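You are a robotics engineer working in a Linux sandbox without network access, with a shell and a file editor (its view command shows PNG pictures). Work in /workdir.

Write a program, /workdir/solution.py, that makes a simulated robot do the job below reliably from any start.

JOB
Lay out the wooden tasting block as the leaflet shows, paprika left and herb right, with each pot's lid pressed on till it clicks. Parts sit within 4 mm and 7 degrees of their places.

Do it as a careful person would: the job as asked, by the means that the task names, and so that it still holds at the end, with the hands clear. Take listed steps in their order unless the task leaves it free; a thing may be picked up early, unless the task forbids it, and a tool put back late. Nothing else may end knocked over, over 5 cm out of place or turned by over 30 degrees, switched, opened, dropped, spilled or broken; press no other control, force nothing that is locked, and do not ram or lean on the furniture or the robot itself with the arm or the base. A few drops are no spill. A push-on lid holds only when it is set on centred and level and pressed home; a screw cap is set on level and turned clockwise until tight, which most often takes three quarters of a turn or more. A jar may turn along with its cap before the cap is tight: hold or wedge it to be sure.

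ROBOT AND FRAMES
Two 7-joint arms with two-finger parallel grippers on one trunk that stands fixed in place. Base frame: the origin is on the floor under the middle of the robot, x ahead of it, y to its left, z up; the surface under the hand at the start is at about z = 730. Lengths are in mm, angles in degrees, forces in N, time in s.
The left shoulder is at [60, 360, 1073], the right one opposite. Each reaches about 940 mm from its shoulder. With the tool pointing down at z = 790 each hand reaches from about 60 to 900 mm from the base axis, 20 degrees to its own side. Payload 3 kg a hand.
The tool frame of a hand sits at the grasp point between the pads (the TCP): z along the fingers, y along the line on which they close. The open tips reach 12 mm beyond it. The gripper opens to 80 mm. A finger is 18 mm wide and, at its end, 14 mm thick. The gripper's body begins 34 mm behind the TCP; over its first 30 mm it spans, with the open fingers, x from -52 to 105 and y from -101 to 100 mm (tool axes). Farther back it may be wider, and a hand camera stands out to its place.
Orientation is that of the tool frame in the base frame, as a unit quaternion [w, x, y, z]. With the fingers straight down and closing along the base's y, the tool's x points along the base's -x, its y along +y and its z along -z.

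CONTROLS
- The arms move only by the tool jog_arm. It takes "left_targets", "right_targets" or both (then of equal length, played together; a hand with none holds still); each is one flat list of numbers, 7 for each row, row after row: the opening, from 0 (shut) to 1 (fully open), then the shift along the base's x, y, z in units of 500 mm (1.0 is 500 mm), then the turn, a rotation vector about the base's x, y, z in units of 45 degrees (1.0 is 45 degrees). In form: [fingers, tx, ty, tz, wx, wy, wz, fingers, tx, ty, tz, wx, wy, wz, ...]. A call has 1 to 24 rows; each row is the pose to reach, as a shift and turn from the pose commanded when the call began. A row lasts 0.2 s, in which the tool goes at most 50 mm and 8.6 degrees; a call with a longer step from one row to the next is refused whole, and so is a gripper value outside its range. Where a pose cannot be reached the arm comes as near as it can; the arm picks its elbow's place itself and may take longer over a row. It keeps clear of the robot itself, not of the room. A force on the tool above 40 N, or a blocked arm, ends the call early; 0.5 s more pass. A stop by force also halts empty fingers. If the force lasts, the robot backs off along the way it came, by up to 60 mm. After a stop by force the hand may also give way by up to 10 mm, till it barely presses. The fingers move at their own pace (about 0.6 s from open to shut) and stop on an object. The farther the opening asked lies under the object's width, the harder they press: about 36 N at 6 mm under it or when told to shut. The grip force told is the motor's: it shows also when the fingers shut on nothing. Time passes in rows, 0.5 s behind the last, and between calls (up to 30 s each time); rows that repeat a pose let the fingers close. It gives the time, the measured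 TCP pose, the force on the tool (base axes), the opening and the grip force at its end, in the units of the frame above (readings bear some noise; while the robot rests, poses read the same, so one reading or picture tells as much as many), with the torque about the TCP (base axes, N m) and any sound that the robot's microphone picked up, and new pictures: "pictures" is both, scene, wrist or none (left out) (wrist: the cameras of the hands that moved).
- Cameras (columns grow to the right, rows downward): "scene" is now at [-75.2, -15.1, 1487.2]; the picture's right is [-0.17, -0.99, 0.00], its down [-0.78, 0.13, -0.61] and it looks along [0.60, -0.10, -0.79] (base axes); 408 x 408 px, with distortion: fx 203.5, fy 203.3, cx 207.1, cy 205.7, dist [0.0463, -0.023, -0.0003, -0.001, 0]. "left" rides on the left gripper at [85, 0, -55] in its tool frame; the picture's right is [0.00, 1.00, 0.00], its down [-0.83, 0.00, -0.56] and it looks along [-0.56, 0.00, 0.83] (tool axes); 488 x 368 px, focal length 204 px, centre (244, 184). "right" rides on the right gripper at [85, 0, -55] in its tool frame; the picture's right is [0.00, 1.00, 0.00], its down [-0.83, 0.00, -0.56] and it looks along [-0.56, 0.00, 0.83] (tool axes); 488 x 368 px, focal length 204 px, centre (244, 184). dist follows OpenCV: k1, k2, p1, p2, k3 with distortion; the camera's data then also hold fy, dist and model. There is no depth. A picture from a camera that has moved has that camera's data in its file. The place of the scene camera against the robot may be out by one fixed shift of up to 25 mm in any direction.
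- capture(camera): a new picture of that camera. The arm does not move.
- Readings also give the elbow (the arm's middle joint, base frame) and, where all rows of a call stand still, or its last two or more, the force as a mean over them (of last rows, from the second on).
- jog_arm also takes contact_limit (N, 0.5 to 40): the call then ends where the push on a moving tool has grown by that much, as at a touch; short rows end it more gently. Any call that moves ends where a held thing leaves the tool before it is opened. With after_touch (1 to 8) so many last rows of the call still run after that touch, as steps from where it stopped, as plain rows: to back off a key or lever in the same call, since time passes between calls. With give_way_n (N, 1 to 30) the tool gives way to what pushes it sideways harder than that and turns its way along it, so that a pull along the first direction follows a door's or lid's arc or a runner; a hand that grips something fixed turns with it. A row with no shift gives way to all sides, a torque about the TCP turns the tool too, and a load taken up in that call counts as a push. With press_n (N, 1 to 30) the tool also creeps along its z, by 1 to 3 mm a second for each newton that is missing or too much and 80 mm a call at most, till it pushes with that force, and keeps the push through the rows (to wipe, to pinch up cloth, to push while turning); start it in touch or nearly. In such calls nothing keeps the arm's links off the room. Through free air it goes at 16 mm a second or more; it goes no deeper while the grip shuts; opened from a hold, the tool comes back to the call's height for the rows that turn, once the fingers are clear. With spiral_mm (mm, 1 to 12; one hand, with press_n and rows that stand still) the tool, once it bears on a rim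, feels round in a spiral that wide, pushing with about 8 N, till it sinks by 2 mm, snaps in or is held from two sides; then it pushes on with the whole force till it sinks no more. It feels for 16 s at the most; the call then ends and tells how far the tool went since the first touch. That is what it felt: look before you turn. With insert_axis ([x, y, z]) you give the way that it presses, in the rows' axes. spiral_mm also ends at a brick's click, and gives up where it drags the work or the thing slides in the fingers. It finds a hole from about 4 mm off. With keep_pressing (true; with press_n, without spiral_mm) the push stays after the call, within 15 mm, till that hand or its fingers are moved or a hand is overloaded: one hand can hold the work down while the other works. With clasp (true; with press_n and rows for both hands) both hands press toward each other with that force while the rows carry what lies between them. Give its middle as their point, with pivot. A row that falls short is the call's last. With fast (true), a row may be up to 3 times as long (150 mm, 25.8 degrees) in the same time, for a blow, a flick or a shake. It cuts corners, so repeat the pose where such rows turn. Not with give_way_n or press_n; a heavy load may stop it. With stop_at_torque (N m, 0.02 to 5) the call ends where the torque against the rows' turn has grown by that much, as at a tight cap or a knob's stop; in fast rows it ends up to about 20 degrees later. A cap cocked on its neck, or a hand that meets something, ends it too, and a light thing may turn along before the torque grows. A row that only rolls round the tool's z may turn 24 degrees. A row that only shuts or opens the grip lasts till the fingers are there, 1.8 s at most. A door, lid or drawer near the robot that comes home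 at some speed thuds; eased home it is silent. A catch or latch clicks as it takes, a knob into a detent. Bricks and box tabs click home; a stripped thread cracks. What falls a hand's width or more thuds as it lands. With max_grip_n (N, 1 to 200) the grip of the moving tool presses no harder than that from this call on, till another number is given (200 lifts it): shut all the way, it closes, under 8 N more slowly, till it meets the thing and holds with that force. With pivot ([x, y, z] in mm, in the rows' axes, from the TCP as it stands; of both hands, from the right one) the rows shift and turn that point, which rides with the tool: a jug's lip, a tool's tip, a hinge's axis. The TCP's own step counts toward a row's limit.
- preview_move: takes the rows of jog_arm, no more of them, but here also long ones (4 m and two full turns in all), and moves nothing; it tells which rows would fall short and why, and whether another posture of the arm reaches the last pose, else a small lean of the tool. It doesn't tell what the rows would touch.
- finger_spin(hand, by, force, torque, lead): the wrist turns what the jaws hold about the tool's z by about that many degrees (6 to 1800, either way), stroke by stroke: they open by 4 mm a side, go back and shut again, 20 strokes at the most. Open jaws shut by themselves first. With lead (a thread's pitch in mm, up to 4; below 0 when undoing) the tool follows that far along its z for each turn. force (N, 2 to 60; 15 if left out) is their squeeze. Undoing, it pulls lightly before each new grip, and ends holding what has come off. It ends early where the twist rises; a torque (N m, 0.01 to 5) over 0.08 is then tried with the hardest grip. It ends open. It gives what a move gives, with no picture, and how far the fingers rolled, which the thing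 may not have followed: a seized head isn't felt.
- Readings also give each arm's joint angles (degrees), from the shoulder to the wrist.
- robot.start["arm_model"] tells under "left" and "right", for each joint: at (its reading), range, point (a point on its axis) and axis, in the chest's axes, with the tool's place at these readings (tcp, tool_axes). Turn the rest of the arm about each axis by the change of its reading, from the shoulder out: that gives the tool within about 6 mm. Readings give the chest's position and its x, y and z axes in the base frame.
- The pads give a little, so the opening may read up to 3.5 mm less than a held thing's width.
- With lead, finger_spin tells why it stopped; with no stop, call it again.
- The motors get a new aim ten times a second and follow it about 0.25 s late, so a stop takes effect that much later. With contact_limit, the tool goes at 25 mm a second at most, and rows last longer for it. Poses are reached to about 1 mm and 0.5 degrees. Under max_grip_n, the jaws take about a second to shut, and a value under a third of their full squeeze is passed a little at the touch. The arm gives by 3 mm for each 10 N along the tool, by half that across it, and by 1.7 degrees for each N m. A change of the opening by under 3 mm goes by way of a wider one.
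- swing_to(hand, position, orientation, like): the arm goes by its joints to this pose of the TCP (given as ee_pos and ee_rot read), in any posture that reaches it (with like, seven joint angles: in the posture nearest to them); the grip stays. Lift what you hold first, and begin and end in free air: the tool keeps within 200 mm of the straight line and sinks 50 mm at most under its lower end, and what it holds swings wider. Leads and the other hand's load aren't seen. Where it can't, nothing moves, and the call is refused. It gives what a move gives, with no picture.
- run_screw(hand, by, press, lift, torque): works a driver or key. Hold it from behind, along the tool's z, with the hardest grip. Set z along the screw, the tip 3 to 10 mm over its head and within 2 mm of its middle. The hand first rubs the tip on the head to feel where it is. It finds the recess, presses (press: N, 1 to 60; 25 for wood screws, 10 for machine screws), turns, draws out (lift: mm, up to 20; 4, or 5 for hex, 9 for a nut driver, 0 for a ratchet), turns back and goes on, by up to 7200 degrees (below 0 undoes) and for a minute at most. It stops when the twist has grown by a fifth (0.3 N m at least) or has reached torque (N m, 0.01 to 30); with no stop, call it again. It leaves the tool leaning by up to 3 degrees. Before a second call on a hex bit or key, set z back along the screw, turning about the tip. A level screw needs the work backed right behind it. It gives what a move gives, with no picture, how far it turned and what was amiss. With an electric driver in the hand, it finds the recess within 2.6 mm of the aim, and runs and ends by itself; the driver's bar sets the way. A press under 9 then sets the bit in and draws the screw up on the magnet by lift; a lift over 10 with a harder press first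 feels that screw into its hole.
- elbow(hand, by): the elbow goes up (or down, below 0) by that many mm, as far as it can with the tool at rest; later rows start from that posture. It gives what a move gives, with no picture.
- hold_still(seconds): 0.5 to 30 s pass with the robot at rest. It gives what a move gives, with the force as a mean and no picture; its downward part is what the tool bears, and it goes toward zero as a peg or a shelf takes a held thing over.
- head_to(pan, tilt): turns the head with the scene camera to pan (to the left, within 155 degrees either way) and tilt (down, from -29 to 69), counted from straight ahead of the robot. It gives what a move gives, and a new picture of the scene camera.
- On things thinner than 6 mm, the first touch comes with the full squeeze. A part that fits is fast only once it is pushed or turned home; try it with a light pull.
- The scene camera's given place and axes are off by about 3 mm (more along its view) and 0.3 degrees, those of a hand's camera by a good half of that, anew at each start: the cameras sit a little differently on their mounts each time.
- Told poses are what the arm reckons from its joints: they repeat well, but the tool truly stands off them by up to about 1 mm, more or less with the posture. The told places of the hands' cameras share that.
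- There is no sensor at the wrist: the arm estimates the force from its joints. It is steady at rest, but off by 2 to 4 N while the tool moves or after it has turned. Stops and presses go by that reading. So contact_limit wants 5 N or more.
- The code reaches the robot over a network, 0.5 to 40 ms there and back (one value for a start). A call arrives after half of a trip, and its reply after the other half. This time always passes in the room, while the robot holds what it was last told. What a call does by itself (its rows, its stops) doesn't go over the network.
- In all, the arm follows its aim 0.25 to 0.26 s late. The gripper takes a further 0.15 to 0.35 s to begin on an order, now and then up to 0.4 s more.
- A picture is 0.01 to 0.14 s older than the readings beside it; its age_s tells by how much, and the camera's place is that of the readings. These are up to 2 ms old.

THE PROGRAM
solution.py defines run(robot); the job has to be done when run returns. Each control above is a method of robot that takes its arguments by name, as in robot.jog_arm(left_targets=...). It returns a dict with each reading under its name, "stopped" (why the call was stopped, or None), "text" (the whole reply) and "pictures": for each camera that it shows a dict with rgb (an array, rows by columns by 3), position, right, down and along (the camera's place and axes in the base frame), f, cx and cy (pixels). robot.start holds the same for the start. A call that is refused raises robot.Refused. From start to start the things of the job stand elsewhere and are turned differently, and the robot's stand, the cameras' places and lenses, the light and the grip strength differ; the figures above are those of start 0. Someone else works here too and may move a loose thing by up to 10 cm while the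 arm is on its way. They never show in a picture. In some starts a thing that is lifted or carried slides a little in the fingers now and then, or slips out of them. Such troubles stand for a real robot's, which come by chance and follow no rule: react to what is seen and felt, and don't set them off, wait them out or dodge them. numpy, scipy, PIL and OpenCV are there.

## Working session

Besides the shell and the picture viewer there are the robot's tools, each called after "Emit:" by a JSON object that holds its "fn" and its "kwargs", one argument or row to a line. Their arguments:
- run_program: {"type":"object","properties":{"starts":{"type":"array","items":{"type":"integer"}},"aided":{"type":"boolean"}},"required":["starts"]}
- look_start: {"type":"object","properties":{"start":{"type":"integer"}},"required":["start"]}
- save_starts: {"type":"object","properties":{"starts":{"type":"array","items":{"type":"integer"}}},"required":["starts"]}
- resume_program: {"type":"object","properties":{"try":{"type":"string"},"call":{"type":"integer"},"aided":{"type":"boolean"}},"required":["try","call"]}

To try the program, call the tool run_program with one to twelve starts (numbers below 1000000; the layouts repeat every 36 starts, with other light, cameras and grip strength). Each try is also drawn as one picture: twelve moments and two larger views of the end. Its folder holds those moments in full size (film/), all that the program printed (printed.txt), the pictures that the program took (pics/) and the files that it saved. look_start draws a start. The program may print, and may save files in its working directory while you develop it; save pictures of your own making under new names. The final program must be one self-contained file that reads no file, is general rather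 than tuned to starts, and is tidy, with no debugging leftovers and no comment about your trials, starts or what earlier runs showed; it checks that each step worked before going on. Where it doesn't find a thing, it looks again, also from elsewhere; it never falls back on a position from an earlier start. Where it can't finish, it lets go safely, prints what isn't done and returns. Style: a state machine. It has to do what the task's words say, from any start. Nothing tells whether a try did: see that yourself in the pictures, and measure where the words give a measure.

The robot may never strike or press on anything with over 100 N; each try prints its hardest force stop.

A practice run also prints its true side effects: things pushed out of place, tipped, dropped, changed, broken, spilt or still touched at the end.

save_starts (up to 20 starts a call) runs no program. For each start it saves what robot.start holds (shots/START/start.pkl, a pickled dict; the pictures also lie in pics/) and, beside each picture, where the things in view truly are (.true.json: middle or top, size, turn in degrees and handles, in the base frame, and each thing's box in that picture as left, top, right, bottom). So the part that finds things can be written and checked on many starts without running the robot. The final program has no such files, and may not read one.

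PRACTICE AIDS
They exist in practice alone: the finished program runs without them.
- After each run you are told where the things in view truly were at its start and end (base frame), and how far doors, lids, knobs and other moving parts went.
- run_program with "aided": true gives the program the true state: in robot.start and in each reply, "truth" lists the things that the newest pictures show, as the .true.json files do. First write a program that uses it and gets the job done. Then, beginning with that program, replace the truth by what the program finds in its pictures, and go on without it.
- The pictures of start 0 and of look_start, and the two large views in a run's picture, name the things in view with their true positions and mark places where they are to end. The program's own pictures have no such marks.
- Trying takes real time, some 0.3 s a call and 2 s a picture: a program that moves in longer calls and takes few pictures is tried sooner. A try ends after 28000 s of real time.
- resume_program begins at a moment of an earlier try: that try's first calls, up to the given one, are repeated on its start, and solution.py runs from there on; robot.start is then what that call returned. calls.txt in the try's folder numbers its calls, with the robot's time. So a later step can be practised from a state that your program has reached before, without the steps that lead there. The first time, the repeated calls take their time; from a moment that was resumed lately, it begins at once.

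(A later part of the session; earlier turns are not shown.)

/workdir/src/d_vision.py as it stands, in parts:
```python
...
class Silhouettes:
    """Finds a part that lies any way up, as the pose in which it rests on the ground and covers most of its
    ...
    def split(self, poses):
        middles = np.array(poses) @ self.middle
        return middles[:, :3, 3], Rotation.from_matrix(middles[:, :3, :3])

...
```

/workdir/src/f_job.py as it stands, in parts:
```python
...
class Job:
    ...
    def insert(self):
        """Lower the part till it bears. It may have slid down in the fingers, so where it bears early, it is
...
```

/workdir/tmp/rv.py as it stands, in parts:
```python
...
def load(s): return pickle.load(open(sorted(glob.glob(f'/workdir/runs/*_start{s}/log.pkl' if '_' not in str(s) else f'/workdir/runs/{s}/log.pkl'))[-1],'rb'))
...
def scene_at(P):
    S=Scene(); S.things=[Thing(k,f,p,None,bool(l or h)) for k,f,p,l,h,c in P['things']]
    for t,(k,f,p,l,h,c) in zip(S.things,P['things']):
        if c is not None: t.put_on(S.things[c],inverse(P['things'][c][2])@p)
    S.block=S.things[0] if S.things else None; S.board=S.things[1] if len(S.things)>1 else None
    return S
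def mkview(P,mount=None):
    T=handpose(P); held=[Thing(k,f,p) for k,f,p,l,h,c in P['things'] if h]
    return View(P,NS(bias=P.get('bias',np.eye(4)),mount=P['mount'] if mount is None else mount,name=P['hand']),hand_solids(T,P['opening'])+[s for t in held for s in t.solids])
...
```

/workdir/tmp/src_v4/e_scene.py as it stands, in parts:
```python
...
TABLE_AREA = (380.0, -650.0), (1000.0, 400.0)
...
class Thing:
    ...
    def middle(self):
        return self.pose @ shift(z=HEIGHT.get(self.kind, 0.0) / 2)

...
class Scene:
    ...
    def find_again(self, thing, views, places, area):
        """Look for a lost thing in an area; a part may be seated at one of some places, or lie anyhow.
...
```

```bash
cd /workdir; sed -n '/DROP/,$p' runs/034_start216/notes.txt | grep -v "confirm\|lean\|fit " | cut -c1-170 | head -70; echo; sed -n '/DROP/,$p' runs/034_start250/notes.txt | grep -v "confirm\|lean\|fit " | cut -c1-170 | head -80
```

```text
 495.9 #343 DROP spoon f 0.00 pic 71
 496.8 #344 CARRY SPOON pic 71
 501.4 #349   SETBACK the spoon slipped out
 501.4 #349 RECOVER SPOON pic 73
 505.6 #352 CHOOSE pic 73
 505.6 #352 SEEK pic 73
 515.9 #361     silhouette spoon 3 q0.56 (567.6 -30.2 748.6 y-177.1 l96.9) 
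 531.4 #370     silhouette spoon 3 q0.68 (567.2 -29.7 748.2 y4.0 l95.9) 
 531.4 #370     spoon (567.2 -29.7 748.2 y4.9 l95.9) 
 531.4 #370 CHOOSE pic 79
 531.4 #370   plan spoon right cost 2 tilt 0 from (607.3 -526.4 744.0 y-89.8 l0.0) to block (690.7 -104.2 746.0 y-143.3 l0.0) spin 0 
 531.4 #370 APPROACH SPOON pic 79
 547.6 #377 GRASP SPOON pic 81
 555.6 #382   held op 5.4
 555.6 #383   HEARD thud
 556.8 #383 DROP spoon f 0.00 pic 81
 557.9 #384 CARRY SPOON pic 81
 564.5 #390   SETBACK the spoon slipped out
 564.5 #390 RECOVER SPOON pic 83
 568.7 #393 CHOOSE pic 83
 568.7 #393 SEEK pic 83
 579.0 #402     silhouette spoon 3 q0.30 (720.4 -203.9 746.5 y151.1 l32.2) 
 605.5 #419     silhouette spoon 6 q0.17 (734.6 -128.9 762.8 y44.3 l87.9) 
 621.6 #428     silhouette spoon 3 q0.21 (720.9 -133.4 789.4 y-158.7 l109.9) 
 621.6 #428     spoon (567.2 -29.7 748.2 y4.9 l95.9) 
 621.6 #428     spoon (720.9 -133.4 789.4 y-150.6 l109.9) LOST
 621.6 #428 SEEK pic 92
 636.1 #437     silhouette spoon 3 q0.17 (734.1 -128.1 763.3 y42.5 l89.0) 
 664.7 #455     silhouette spoon 10 q0.17 (734.1 -128.5 763.4 y43.4 l89.0) 
 686.8 #465     silhouette spoon 3 q0.24 (733.1 -131.0 761.9 y-138.7 l86.2) 
 686.8 #465     spoon (567.2 -29.7 748.2 y4.9 l95.9) 
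 686.8 #465     spoon (733.1 -131.0 761.9 y-140.7 l86.2) LOST
 686.8 #465 SEEK pic 102
 702.2 #474     silhouette spoon 3 q0.18 (735.2 -128.5 762.4 y-135.0 l86.8) 
 732.6 #494     silhouette spoon 10 q0.19 (734.3 -128.3 763.8 y-136.0 l89.1) 
 753.9 #504     silhouette spoon 3 q0.21 (733.6 -129.4 763.8 y-139.1 l90.4) 
 753.9 #504     spoon (567.2 -29.7 748.2 y4.9 l95.9) 
 753.9 #504     spoon (733.6 -129.4 763.8 y-139.0 l90.4) LOST
 753.9 #504 CHOOSE pic 112
 753.9 #504 SEEK pic 112
 773.5 #513     silhouette spoon 3 q0.67 (566.9 -29.8 748.7 y-176.7 l97.1) 
 788.8 #522     silhouette spoon 3 q0.66 (567.4 -30.0 748.0 y8.3 l95.7) 
 788.8 #522     spoon (567.4 -30.0 748.0 y4.9 l95.7) 
 788.8 #522     spoon (733.6 -129.4 763.8 y-139.0 l90.4) LOST
 788.8 #522 CHOOSE pic 118
 788.8 #522 SEEK pic 118
 808.5 #531     silhouette spoon 3 q0.68 (566.9 -29.7 748.8 y-177.0 l96.9) 
 823.4 #540     silhouette spoon 3 q0.67 (566.9 -29.8 749.2 y-176.4 l97.2) 
 823.4 #540     spoon (566.9 -29.8 749.2 y-175.4 l97.2) 
 823.4 #540     spoon (733.6 -129.4 763.8 y-139.0 l90.4) LOST
 823.4 #540 CHOOSE pic 124
 823.4 #540 INSPECT pic 124
 848.2 #549 SIGHT pic 127
 864.5 #567 STRAIGHTEN pic 133
 874.4 #572     touch 6 left 0.3 op 3.9
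 877.6 #574 SIGHT pic 133
 894.4 #593 FINISH pic 139
 898.8 #595 END cpu 125

 620.7 #395 DROP spoon f 0.00 pic 81
 621.8 #396 RECOVER SPOON pic 81
 623.0 #397 CHOOSE pic 81
 623.0 #397 SEEK pic 81
 631.3 #406     silhouette spoon 3 q0.65 (633.5 75.1 749.4 y-64.8 l96.6) 
 646.5 #415     silhouette spoon 3 q0.65 (633.4 75.0 749.8 y114.9 l96.5) 
 646.5 #415     spoon (633.4 75.0 749.8 y113.7 l96.5) 
 646.5 #415 CHOOSE pic 87
 646.5 #415   plan spoon left cost 95 tilt -28 from (633.4 75.0 749.8 y113.7 l96.5) to block (548.5 -89.1 746.0 y-35.7 l0.0) spin 0 PINCH w8 at [ 0. -3. 28.]
 646.5 #415 APPROACH SPOON pic 87
 663.7 #421 GRASP SPOON pic 89
 672.1 #426   held op 6.8
 672.1 #426 OFFER SPOON pic 89
 685.1 #434 TAKE_OVER SPOON pic 89
 690.8 #437   taken right True [ 0.  0. 60.] op 5.8 6.8 F [0.6, -0.7, 0.7]
 690.8 #437 WITHDRAW SPOON pic 89
 701.1 #443 CHECK_BOWL SPOON pic 89
 707.1 #448     bowl 0.234
 707.1 #448     bowl 0.290
 710.3 #451     bowl 0.272
 710.3 #451     bowl 0.298
 713.6 #454     bowl 0.244
 713.6 #454     bowl 0.298
 713.6 #454 DIVERT SPOON pic 92
 713.6 #454   plan spoon right cost 2 tilt -0 from (641.1 -124.6 865.3 y-92.8 l0.2) to block (548.5 -89.1 746.0 y-35.7 l0.0) spin 0 
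 713.6 #454 CARRY SPOON pic 92
 718.4 #459 INSERT SPOON pic 94
 723.9 #461     touch 8 left 2.2 op 5.4
 723.9 #461 RELEASE SPOON pic 94
 728.0 #465 CHOOSE pic 95
 728.0 #465   plan spoon right cost 3 tilt -0 from (656.9 -426.5 744.0 y-89.9 l0.0) to block (717.0 -210.9 746.0 y-36.2 l0.0) spin 0 
 728.0 #465 APPROACH SPOON pic 95
 737.3 #471 GRASP SPOON pic 97
 745.4 #476   held op 5.8
 747.6 #479   HEARD thud
 748.7 #479 DROP spoon f 0.52 pic 97
 750.2 #480 CARRY SPOON pic 97
 754.2 #485   SETBACK the spoon slipped out
 754.2 #485 RECOVER SPOON pic 99
 758.4 #488 CHOOSE pic 99
 758.4 #488 SEEK pic 99
 767.0 #497     silhouette spoon 3 q0.69 (694.6 -294.0 763.9 y172.2 l82.6) 
 782.2 #506     silhouette spoon 3 q0.68 (693.7 -295.7 766.0 y-1.0 l86.9) 
 782.2 #506     spoon (693.7 -295.7 766.0 y-1.8 l86.9) 
 782.2 #506 CHOOSE pic 105
 782.2 #506   plan spoon right cost 67 tilt 0 from (693.7 -295.7 766.0 y-1.8 l86.9) to block (717.0 -210.6 746.0 y-36.2 l0.0) spin 0 PINCH w8 at [-0. -4. 12.]
 782.2 #506 APPROACH SPOON pic 105
 793.8 #512 GRASP SPOON pic 107
 797.3 #515   STOPPED stopped in row 1 (right hand): the force on the tool passed its limit at 40 N (the readings are from after the stop); the commanded pose is now the 
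 798.3 #515   SETBACK the fingers did not close on the spoon
 798.3 #515 RECOVER SPOON pic 107
 803.2 #518 CHOOSE pic 107
 803.2 #518 SEEK pic 107
 814.9 #527     silhouette spoon 3 q0.69 (691.4 -295.8 765.1 y-2.1 l86.7) 
 830.2 #536     silhouette spoon 3 q0.69 (691.1 -295.7 765.3 y178.2 l85.8) 
 830.2 #536     spoon (691.1 -295.7 765.3 y176.9 l85.8) 
 830.2 #536 CHOOSE pic 113
 830.2 #536   plan spoon right cost 73 tilt 14 from (691.1 -295.7 765.3 y176.9 l85.8) to block (717.0 -210.6 746.0 y-36.2 l0.0) spin 0 PINCH w8 at [-0.  4. 29.]
 830.2 #536 APPROACH SPOON pic 113
 842.0 #542 GRASP SPOON pic 115
 850.0 #547   held op 7.2
 850.0 #547 OFFER SPOON pic 115
 861.2 #554 TAKE_OVER SPOON pic 115
 866.7 #557   taken left True [ 0.  0. 60.] op 5.8 7.2 F [-0.5, 0.5, -0.5]
 866.7 #557 WITHDRAW SPOON pic 115
 878.1 #564 CHECK_BOWL SPOON pic 115
 883.2 #568     bowl 0.244
 883.2 #568     bowl 0.291
 886.5 #571     bowl 0.253
 886.5 #571     bowl 0.265
 889.8 #574     bowl 0.252
 889.8 #574     bowl 0.288
 889.8 #574 DIVERT SPOON pic 118
 889.8 #574 SET_DOWN SPOON pic 118
 889.8 #574 FINISH pic 118
 904.7 #581 END cpu 119
```

View /workdir/runs/034_start216/film.png

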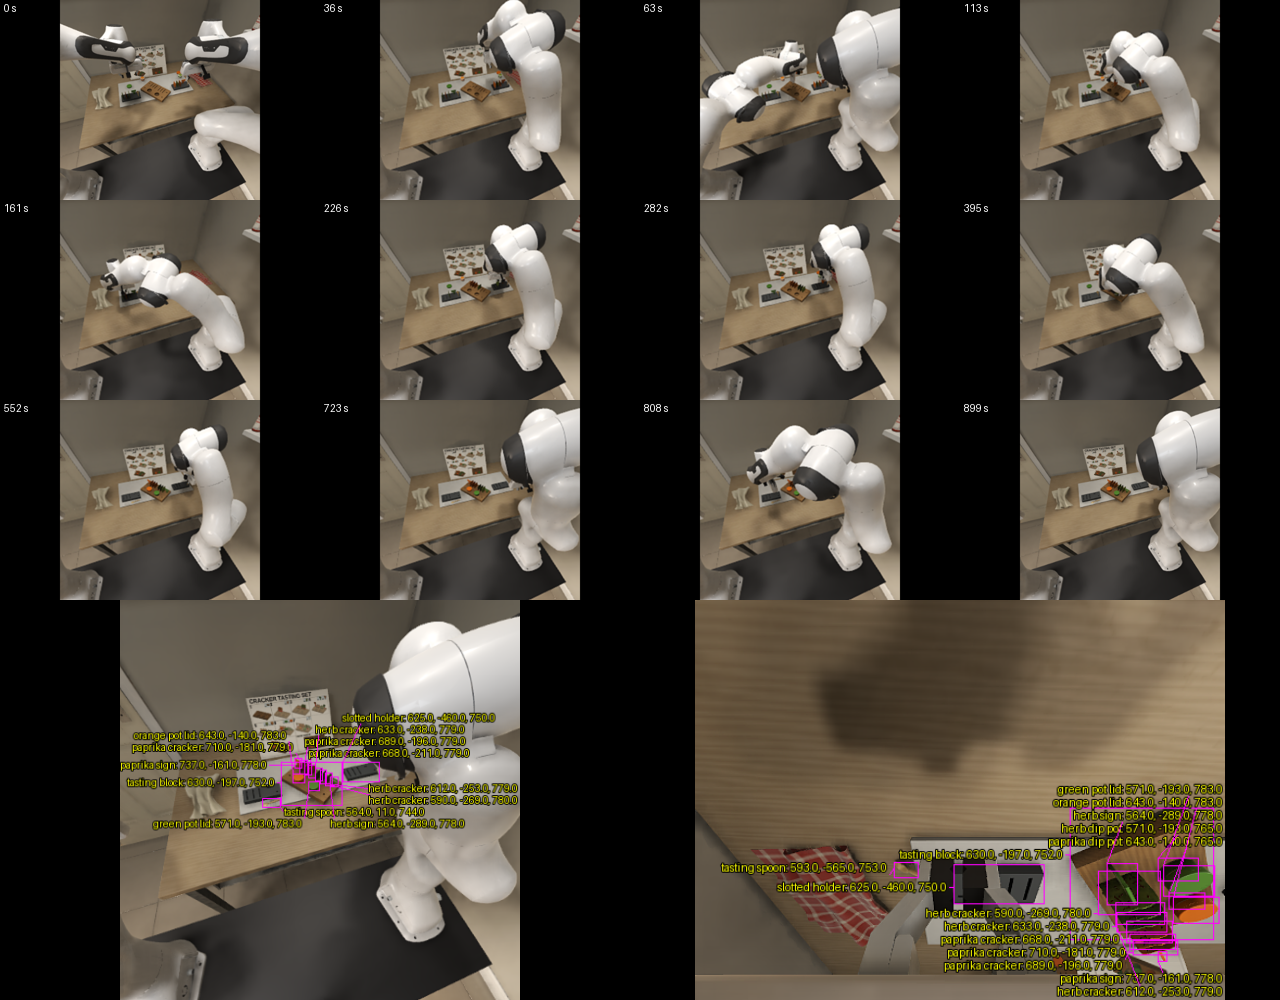

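```bash
cd /workdir; python3 tmp/rv.py 1.0 3 034_start216:76 034_start216:77 034_start216:86 034_start216:87 034_start216:88 034_start216:97 034_start216:98 034_start216:107 034_start216:108
```

```text
(no output)
```

View /workdir/tmp/v.png

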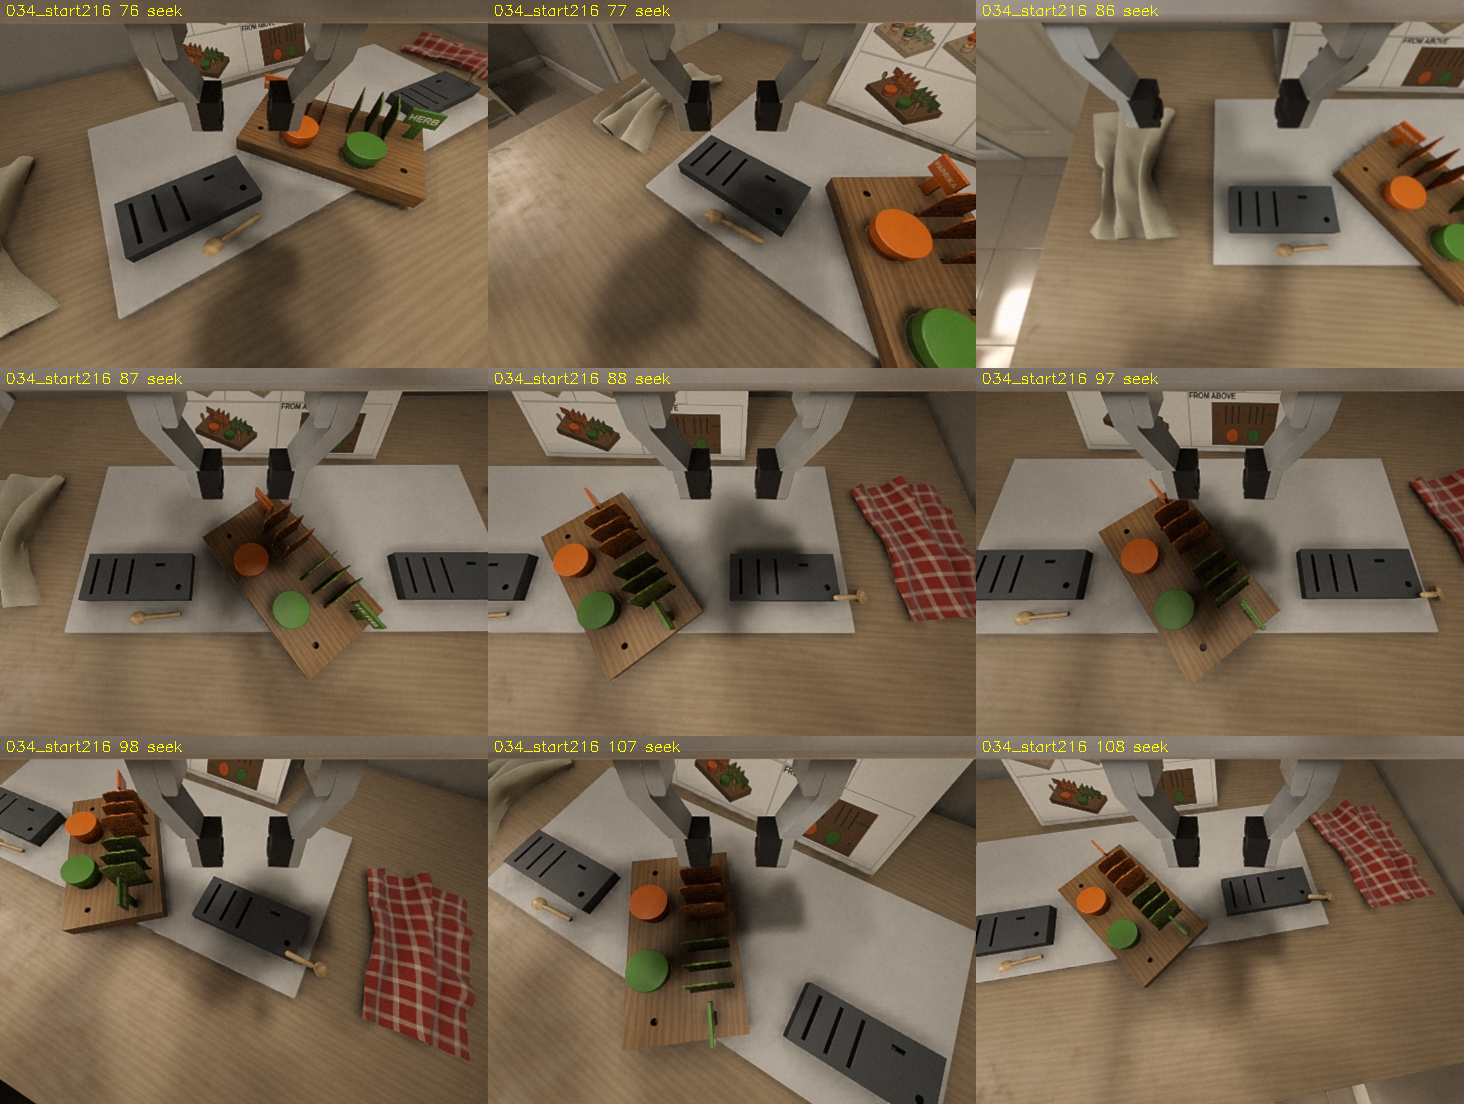

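```bash
cd /workdir; cat > tmp/s6.py <<'E'
import sys; sys.path.insert(0,'/workdir/tmp')
from rv import *
L=load('034_start216')
for idx in ([86,87,88],[95,96,97,98],[105,106,107,108],[86,87,88,95,96,97,98]):
    S=scene_at(L[idx[0]]); t=[t for t in S.things if t.kind=='spoon' and t.lost][0]
    t0=time.time(); _s=Silhouettes.search
    def ss(self,a,l): r=_s(self,a,l); print('q %.2f'%r[1],end=' '); return r
    Silhouettes.search=ss
    print(idx,S.find_again(t,[mkview(L[i]) for i in idx],[],TABLE_AREA),t.middle[:3,3],'%.0fs'%(time.time()-t0)); Silhouettes.search=_s
E
python3 tmp/s6.py; grep -h "bowl" runs/034_*/notes.txt | awk '{printf "%s ", $4; if (NR%6==0) print ""}'; sed -n '/DROP/,$p' runs/034_start246/notes.txt | grep -v "confirm\|lean\|fit \|bowl " | cut -c1-150 | head -32
```

```text
q 0.19 [86, 87, 88] False [ 704.96 -102.82  764.69] 4s
q 0.44 [95, 96, 97, 98] True [ 592.89 -564.45  754.16] 4s
q 0.28 [105, 106, 107, 108] False [ 672.69 -182.02  786.44] 4s
q 0.46 [86, 87, 88, 95, 96, 97, 98] True [ 593.12 -564.82  753.75] 6s
0.268 0.240 0.256 0.206 0.265 0.253 
0.279 0.246 0.292 0.257 0.287 0.257 
0.260 0.249 0.269 0.232 0.286 0.257 
0.293 0.268 0.295 0.279 0.295 0.274 
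0.252 0.285 0.241 0.290 0.234 0.286 
0.278 0.249 0.287 0.248 0.281 0.236 
0.226 0.286 0.242 0.287 0.215 0.277 
0.292 0.248 0.286 0.254 0.294 0.243 
0.286 0.238 0.292 0.249 0.289 0.240 
0.234 0.290 0.272 0.298 0.244 0.298 
0.244 0.291 0.253 0.265 0.252 0.288 
 547.0 #366 DROP spoon f 0.21 pic 71
 548.1 #367 CARRY SPOON pic 71
 553.0 #372   SETBACK the spoon slipped out
 553.0 #372 RECOVER SPOON pic 73
 557.0 #375 CHOOSE pic 73
 557.0 #375 SEEK pic 73
 566.4 #384     silhouette spoon 3 q0.54 (658.9 15.0 753.8 y46.6 l100.3) 
 580.3 #393     silhouette spoon 3 q0.69 (659.7 16.5 747.6 y-133.6 l96.0) 
 580.3 #393     spoon (659.7 16.5 747.6 y-132.3 l96.0) 
 580.3 #393 CHOOSE pic 79
 580.3 #393   plan spoon right cost 74 tilt 0 from (659.7 16.5 747.6 y-132.3 l96.0) to block (804.7 -39.1 746.0 y-172.2 l0.0) spin 0 PINCH w8 at [-0. 
 580.3 #393 APPROACH SPOON pic 79
 591.0 #399 GRASP SPOON pic 81
 594.4 #402   STOPPED stopped in row 1 (right hand): the force on the tool passed its limit at 40 N (the readings are from after the stop); the comman
 595.7 #402   SETBACK the fingers did not close on the spoon
 595.7 #402 RECOVER SPOON pic 81
 601.2 #405 CHOOSE pic 81
 601.2 #405 SEEK pic 81
 613.4 #414     silhouette spoon 3 q0.70 (660.1 16.3 748.4 y46.0 l96.6) 
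 627.5 #423     silhouette spoon 3 q0.69 (660.0 16.2 748.2 y-133.8 l96.3) 
 627.5 #423     spoon (660.0 16.2 748.2 y-132.4 l96.3) 
 627.5 #423 CHOOSE pic 87
 627.5 #423   plan spoon right cost 103 tilt 0 from (660.0 16.2 748.2 y-132.4 l96.3) to block (804.7 -39.1 746.0 y-172.2 l0.0) spin 0 PINCH w8 at [ 0.
 627.5 #423 APPROACH SPOON pic 87
 643.2 #429 GRASP SPOON pic 89
 651.4 #434   held op 6.7
 651.4 #434 OFFER SPOON pic 89
 660.2 #441 TAKE_OVER SPOON pic 89
 665.9 #444   taken left True [ 0.  0. 60.] op 6.1 6.7 F [-1.0, -0.2, 1.5]
 665.9 #444 WITHDRAW SPOON pic 89
 675.8 #450 CHECK_BOWL SPOON pic 89
 687.1 #460 DIVERT SPOON pic 92
```

```bash
cd /workdir; cat > tmp/c1.py <<'E'
import pickle,sys,numpy as np
C=pickle.load(open(f'/workdir/runs/{sys.argv[1]}/calls.pkl','rb'))
for i in range(int(sys.argv[2]),int(sys.argv[3])+1):
    n,k,r=C[i-1]; h=sys.argv[4]
    print(i,n,{a:b for a,b in k.items() if 'targets' not in a and a not in('like','orientation')},r.get(h+'_ee_pos'),'F',r.get(h+'_wrist_force'),'T',r.get(h+'_wrist_torque'),'op',r.get(h+'_opening'),r.get(h+'_grip_force'),(r.get('stopped') or '')[:90])
E
python3 tmp/c1.py 034_start246 400 403 right; python3 tmp/c1.py 034_start250 513 516 right; grep -n "PINCH" runs/034_start2{46,50}/notes.txt | cut -c1-230; python3 tmp/rv.py 1.5 2 034_start246:80 034_start246:84 034_start250:106 034_start250:110
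```

```text
400 jog_arm {} [650.1, 24.3, 780.6] F [0.9, -0.2, -1.6] T [0.01, 0.13, -0.06] op 29.9 0.1 
401 jog_arm {'contact_limit': 8} [651.3, 24.2, 753.0] F [0.1, -0.1, 4.0] T [0.0, -0.07, -0.03] op 29.9 0.0 
402 jog_arm {'max_grip_n': 200} [651.3, 23.7, 753.0] F [-0.2, -2.4, 0.5] T [0.15, -0.24, -0.04] op 20.0 0.1 stopped in row 1 (right hand): the force on the tool passed its limit at 40 N (the reading
403 jog_arm {'max_grip_n': 200} [651.0, 24.0, 753.1] F [-0.1, -1.3, -1.0] T [0.12, -0.21, 0.09] op 30.2 0.1 
513 jog_arm {} [693.7, -284.0, 800.9] F [-1.1, 1.2, -2.2] T [0.07, -0.65, 0.13] op 29.9 0.0 
514 jog_arm {'contact_limit': 8} [694.6, -283.4, 772.6] F [-3.0, 1.3, 4.7] T [-0.15, -0.26, 0.12] op 29.9 0.0 
515 jog_arm {'max_grip_n': 200} [694.6, -283.7, 772.9] F [-0.1, 0.9, 0.7] T [-0.06, -0.13, -0.04] op 23.4 4.4 stopped in row 1 (right hand): the force on the tool passed its limit at 40 N (the reading
516 jog_arm {'max_grip_n': 200} [694.4, -283.7, 772.8] F [-0.6, 1.4, -0.9] T [-0.06, -0.18, -0.05] op 30.2 0.2 
runs/034_start246/notes.txt:219: 580.3 #393   plan spoon right cost 74 tilt 0 from (659.7 16.5 747.6 y-132.3 l96.0) to block (804.7 -39.1 746.0 y-172.2 l0.0) spin 0 PINCH w8 at [-0.  4. 12.]
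runs/034_start246/notes.txt:231: 627.5 #423   plan spoon right cost 103 tilt 0 from (660.0 16.2 748.2 y-132.4 l96.3) to block (804.7 -39.1 746.0 y-172.2 l0.0) spin 0 PINCH w8 at [ 0.  4. 12.]
runs/034_start250/notes.txt:235: 646.5 #415   plan spoon left cost 95 tilt -28 from (633.4 75.0 749.8 y113.7 l96.5) to block (548.5 -89.1 746.0 y-35.7 l0.0) spin 0 PINCH w8 at [ 0. -3. 28.]
runs/034_start250/notes.txt:280: 782.2 #506   plan spoon right cost 67 tilt 0 from (693.7 -295.7 766.0 y-1.8 l86.9) to block (717.0 -210.6 746.0 y-36.2 l0.0) spin 0 PINCH w8 at [-0. -4. 12.]
runs/034_start250/notes.txt:292: 830.2 #536   plan spoon right cost 73 tilt 14 from (691.1 -295.7 765.3 y176.9 l85.8) to block (717.0 -210.6 746.0 y-36.2 l0.0) spin 0 PINCH w8 at [-0.  4. 29.]
```

View /workdir/tmp/v.png

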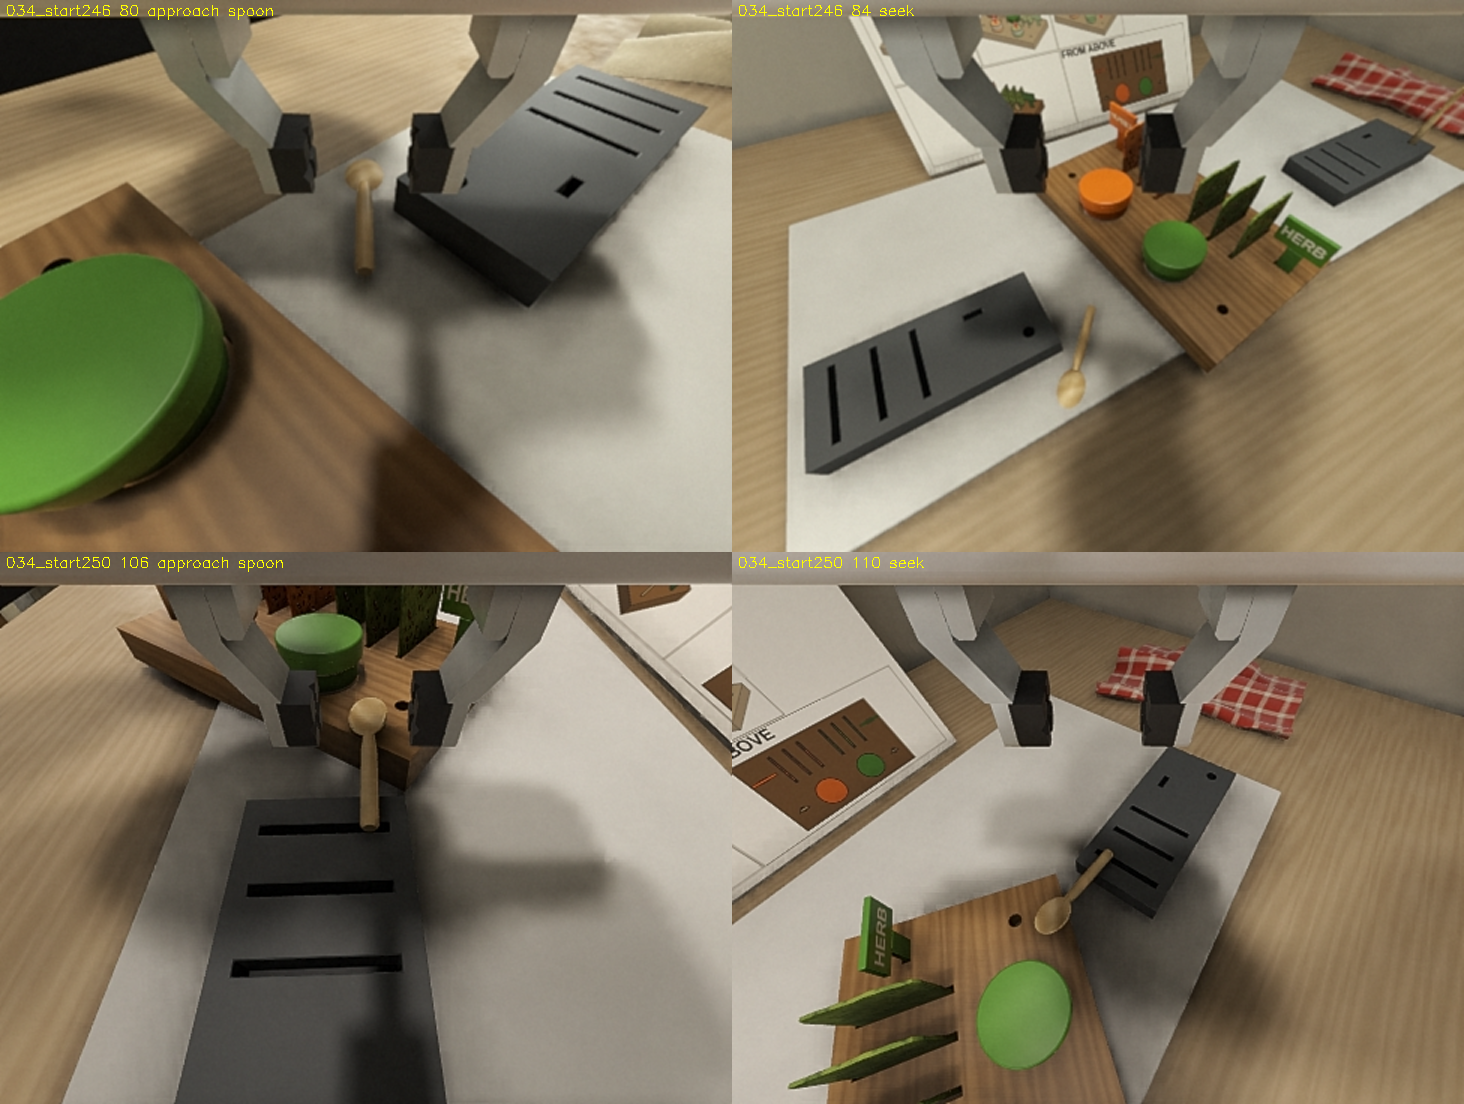

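```bash
cd /workdir; cat > tmp/c2.py <<'E'
import pickle,glob,numpy as np
for f in sorted(glob.glob('/workdir/runs/0[23]*/calls.pkl')):
    C=pickle.load(open(f,'rb'))
    for i,(n,k,r) in enumerate(C):
        t=[x for x in k if 'targets' in x]
        if n=='jog_arm' and 'max_grip_n' in k and k[t[0]][0]==0:
            h=t[0].split('_')[0]; p=C[i-1][2]; touched=bool(p.get('stopped'))
            stop='40 N' in (r.get('stopped') or '')
            if touched or stop: print(f.split('/')[-2][1:].replace('_start',':'),'touch' if touched else 'free','STOP' if stop else 'ok','F%.0f'%p[h+'_wrist_force'][2],'op %.0f>%.0f'%(p[h+'_opening'],r[h+'_opening']),k['max_grip_n'],end=' | ')
E
python3 tmp/c2.py | fold -w 220
```

```text
21:3 touch ok F2 op 76>53 15 | 21:8 touch ok F0 op 80>66 15 | 21:8 touch ok F1 op 36>13 15 | 21:8 touch ok F0 op 80>66 15 | 22:15 touch ok F1 op 30>0 200 | 22:15 touch ok F-1 op 30>6 200 | 22:22 free STOP F6 op 30>16 200
 | 22:4 touch ok F-0 op 36>0 15 | 22:4 touch ok F1 op 36>0 15 | 22:7 touch ok F-0 op 30>7 200 | 23:248 touch ok F2 op 64>50 200 | 23:251 touch ok F1 op 64>50 200 | 25:22 touch ok F0 op 42>0 15 | 25:22 touch ok F2 op 41>0
 15 | 25:4 touch ok F-1 op 30>7 200 | 25:7 touch ok F1 op 42>20 15 | 29:281 free STOP F4 op 30>14 200 | 29:281 free STOP F2 op 30>7 200 | 29:281 touch ok F-0 op 30>7 200 | 33:274 touch ok F1 op 64>50 200 | 34:246 free ST
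OP F4 op 30>20 200 | 34:250 touch ok F-2 op 30>7 200 | 34:250 free STOP F5 op 30>23 200 | 
```

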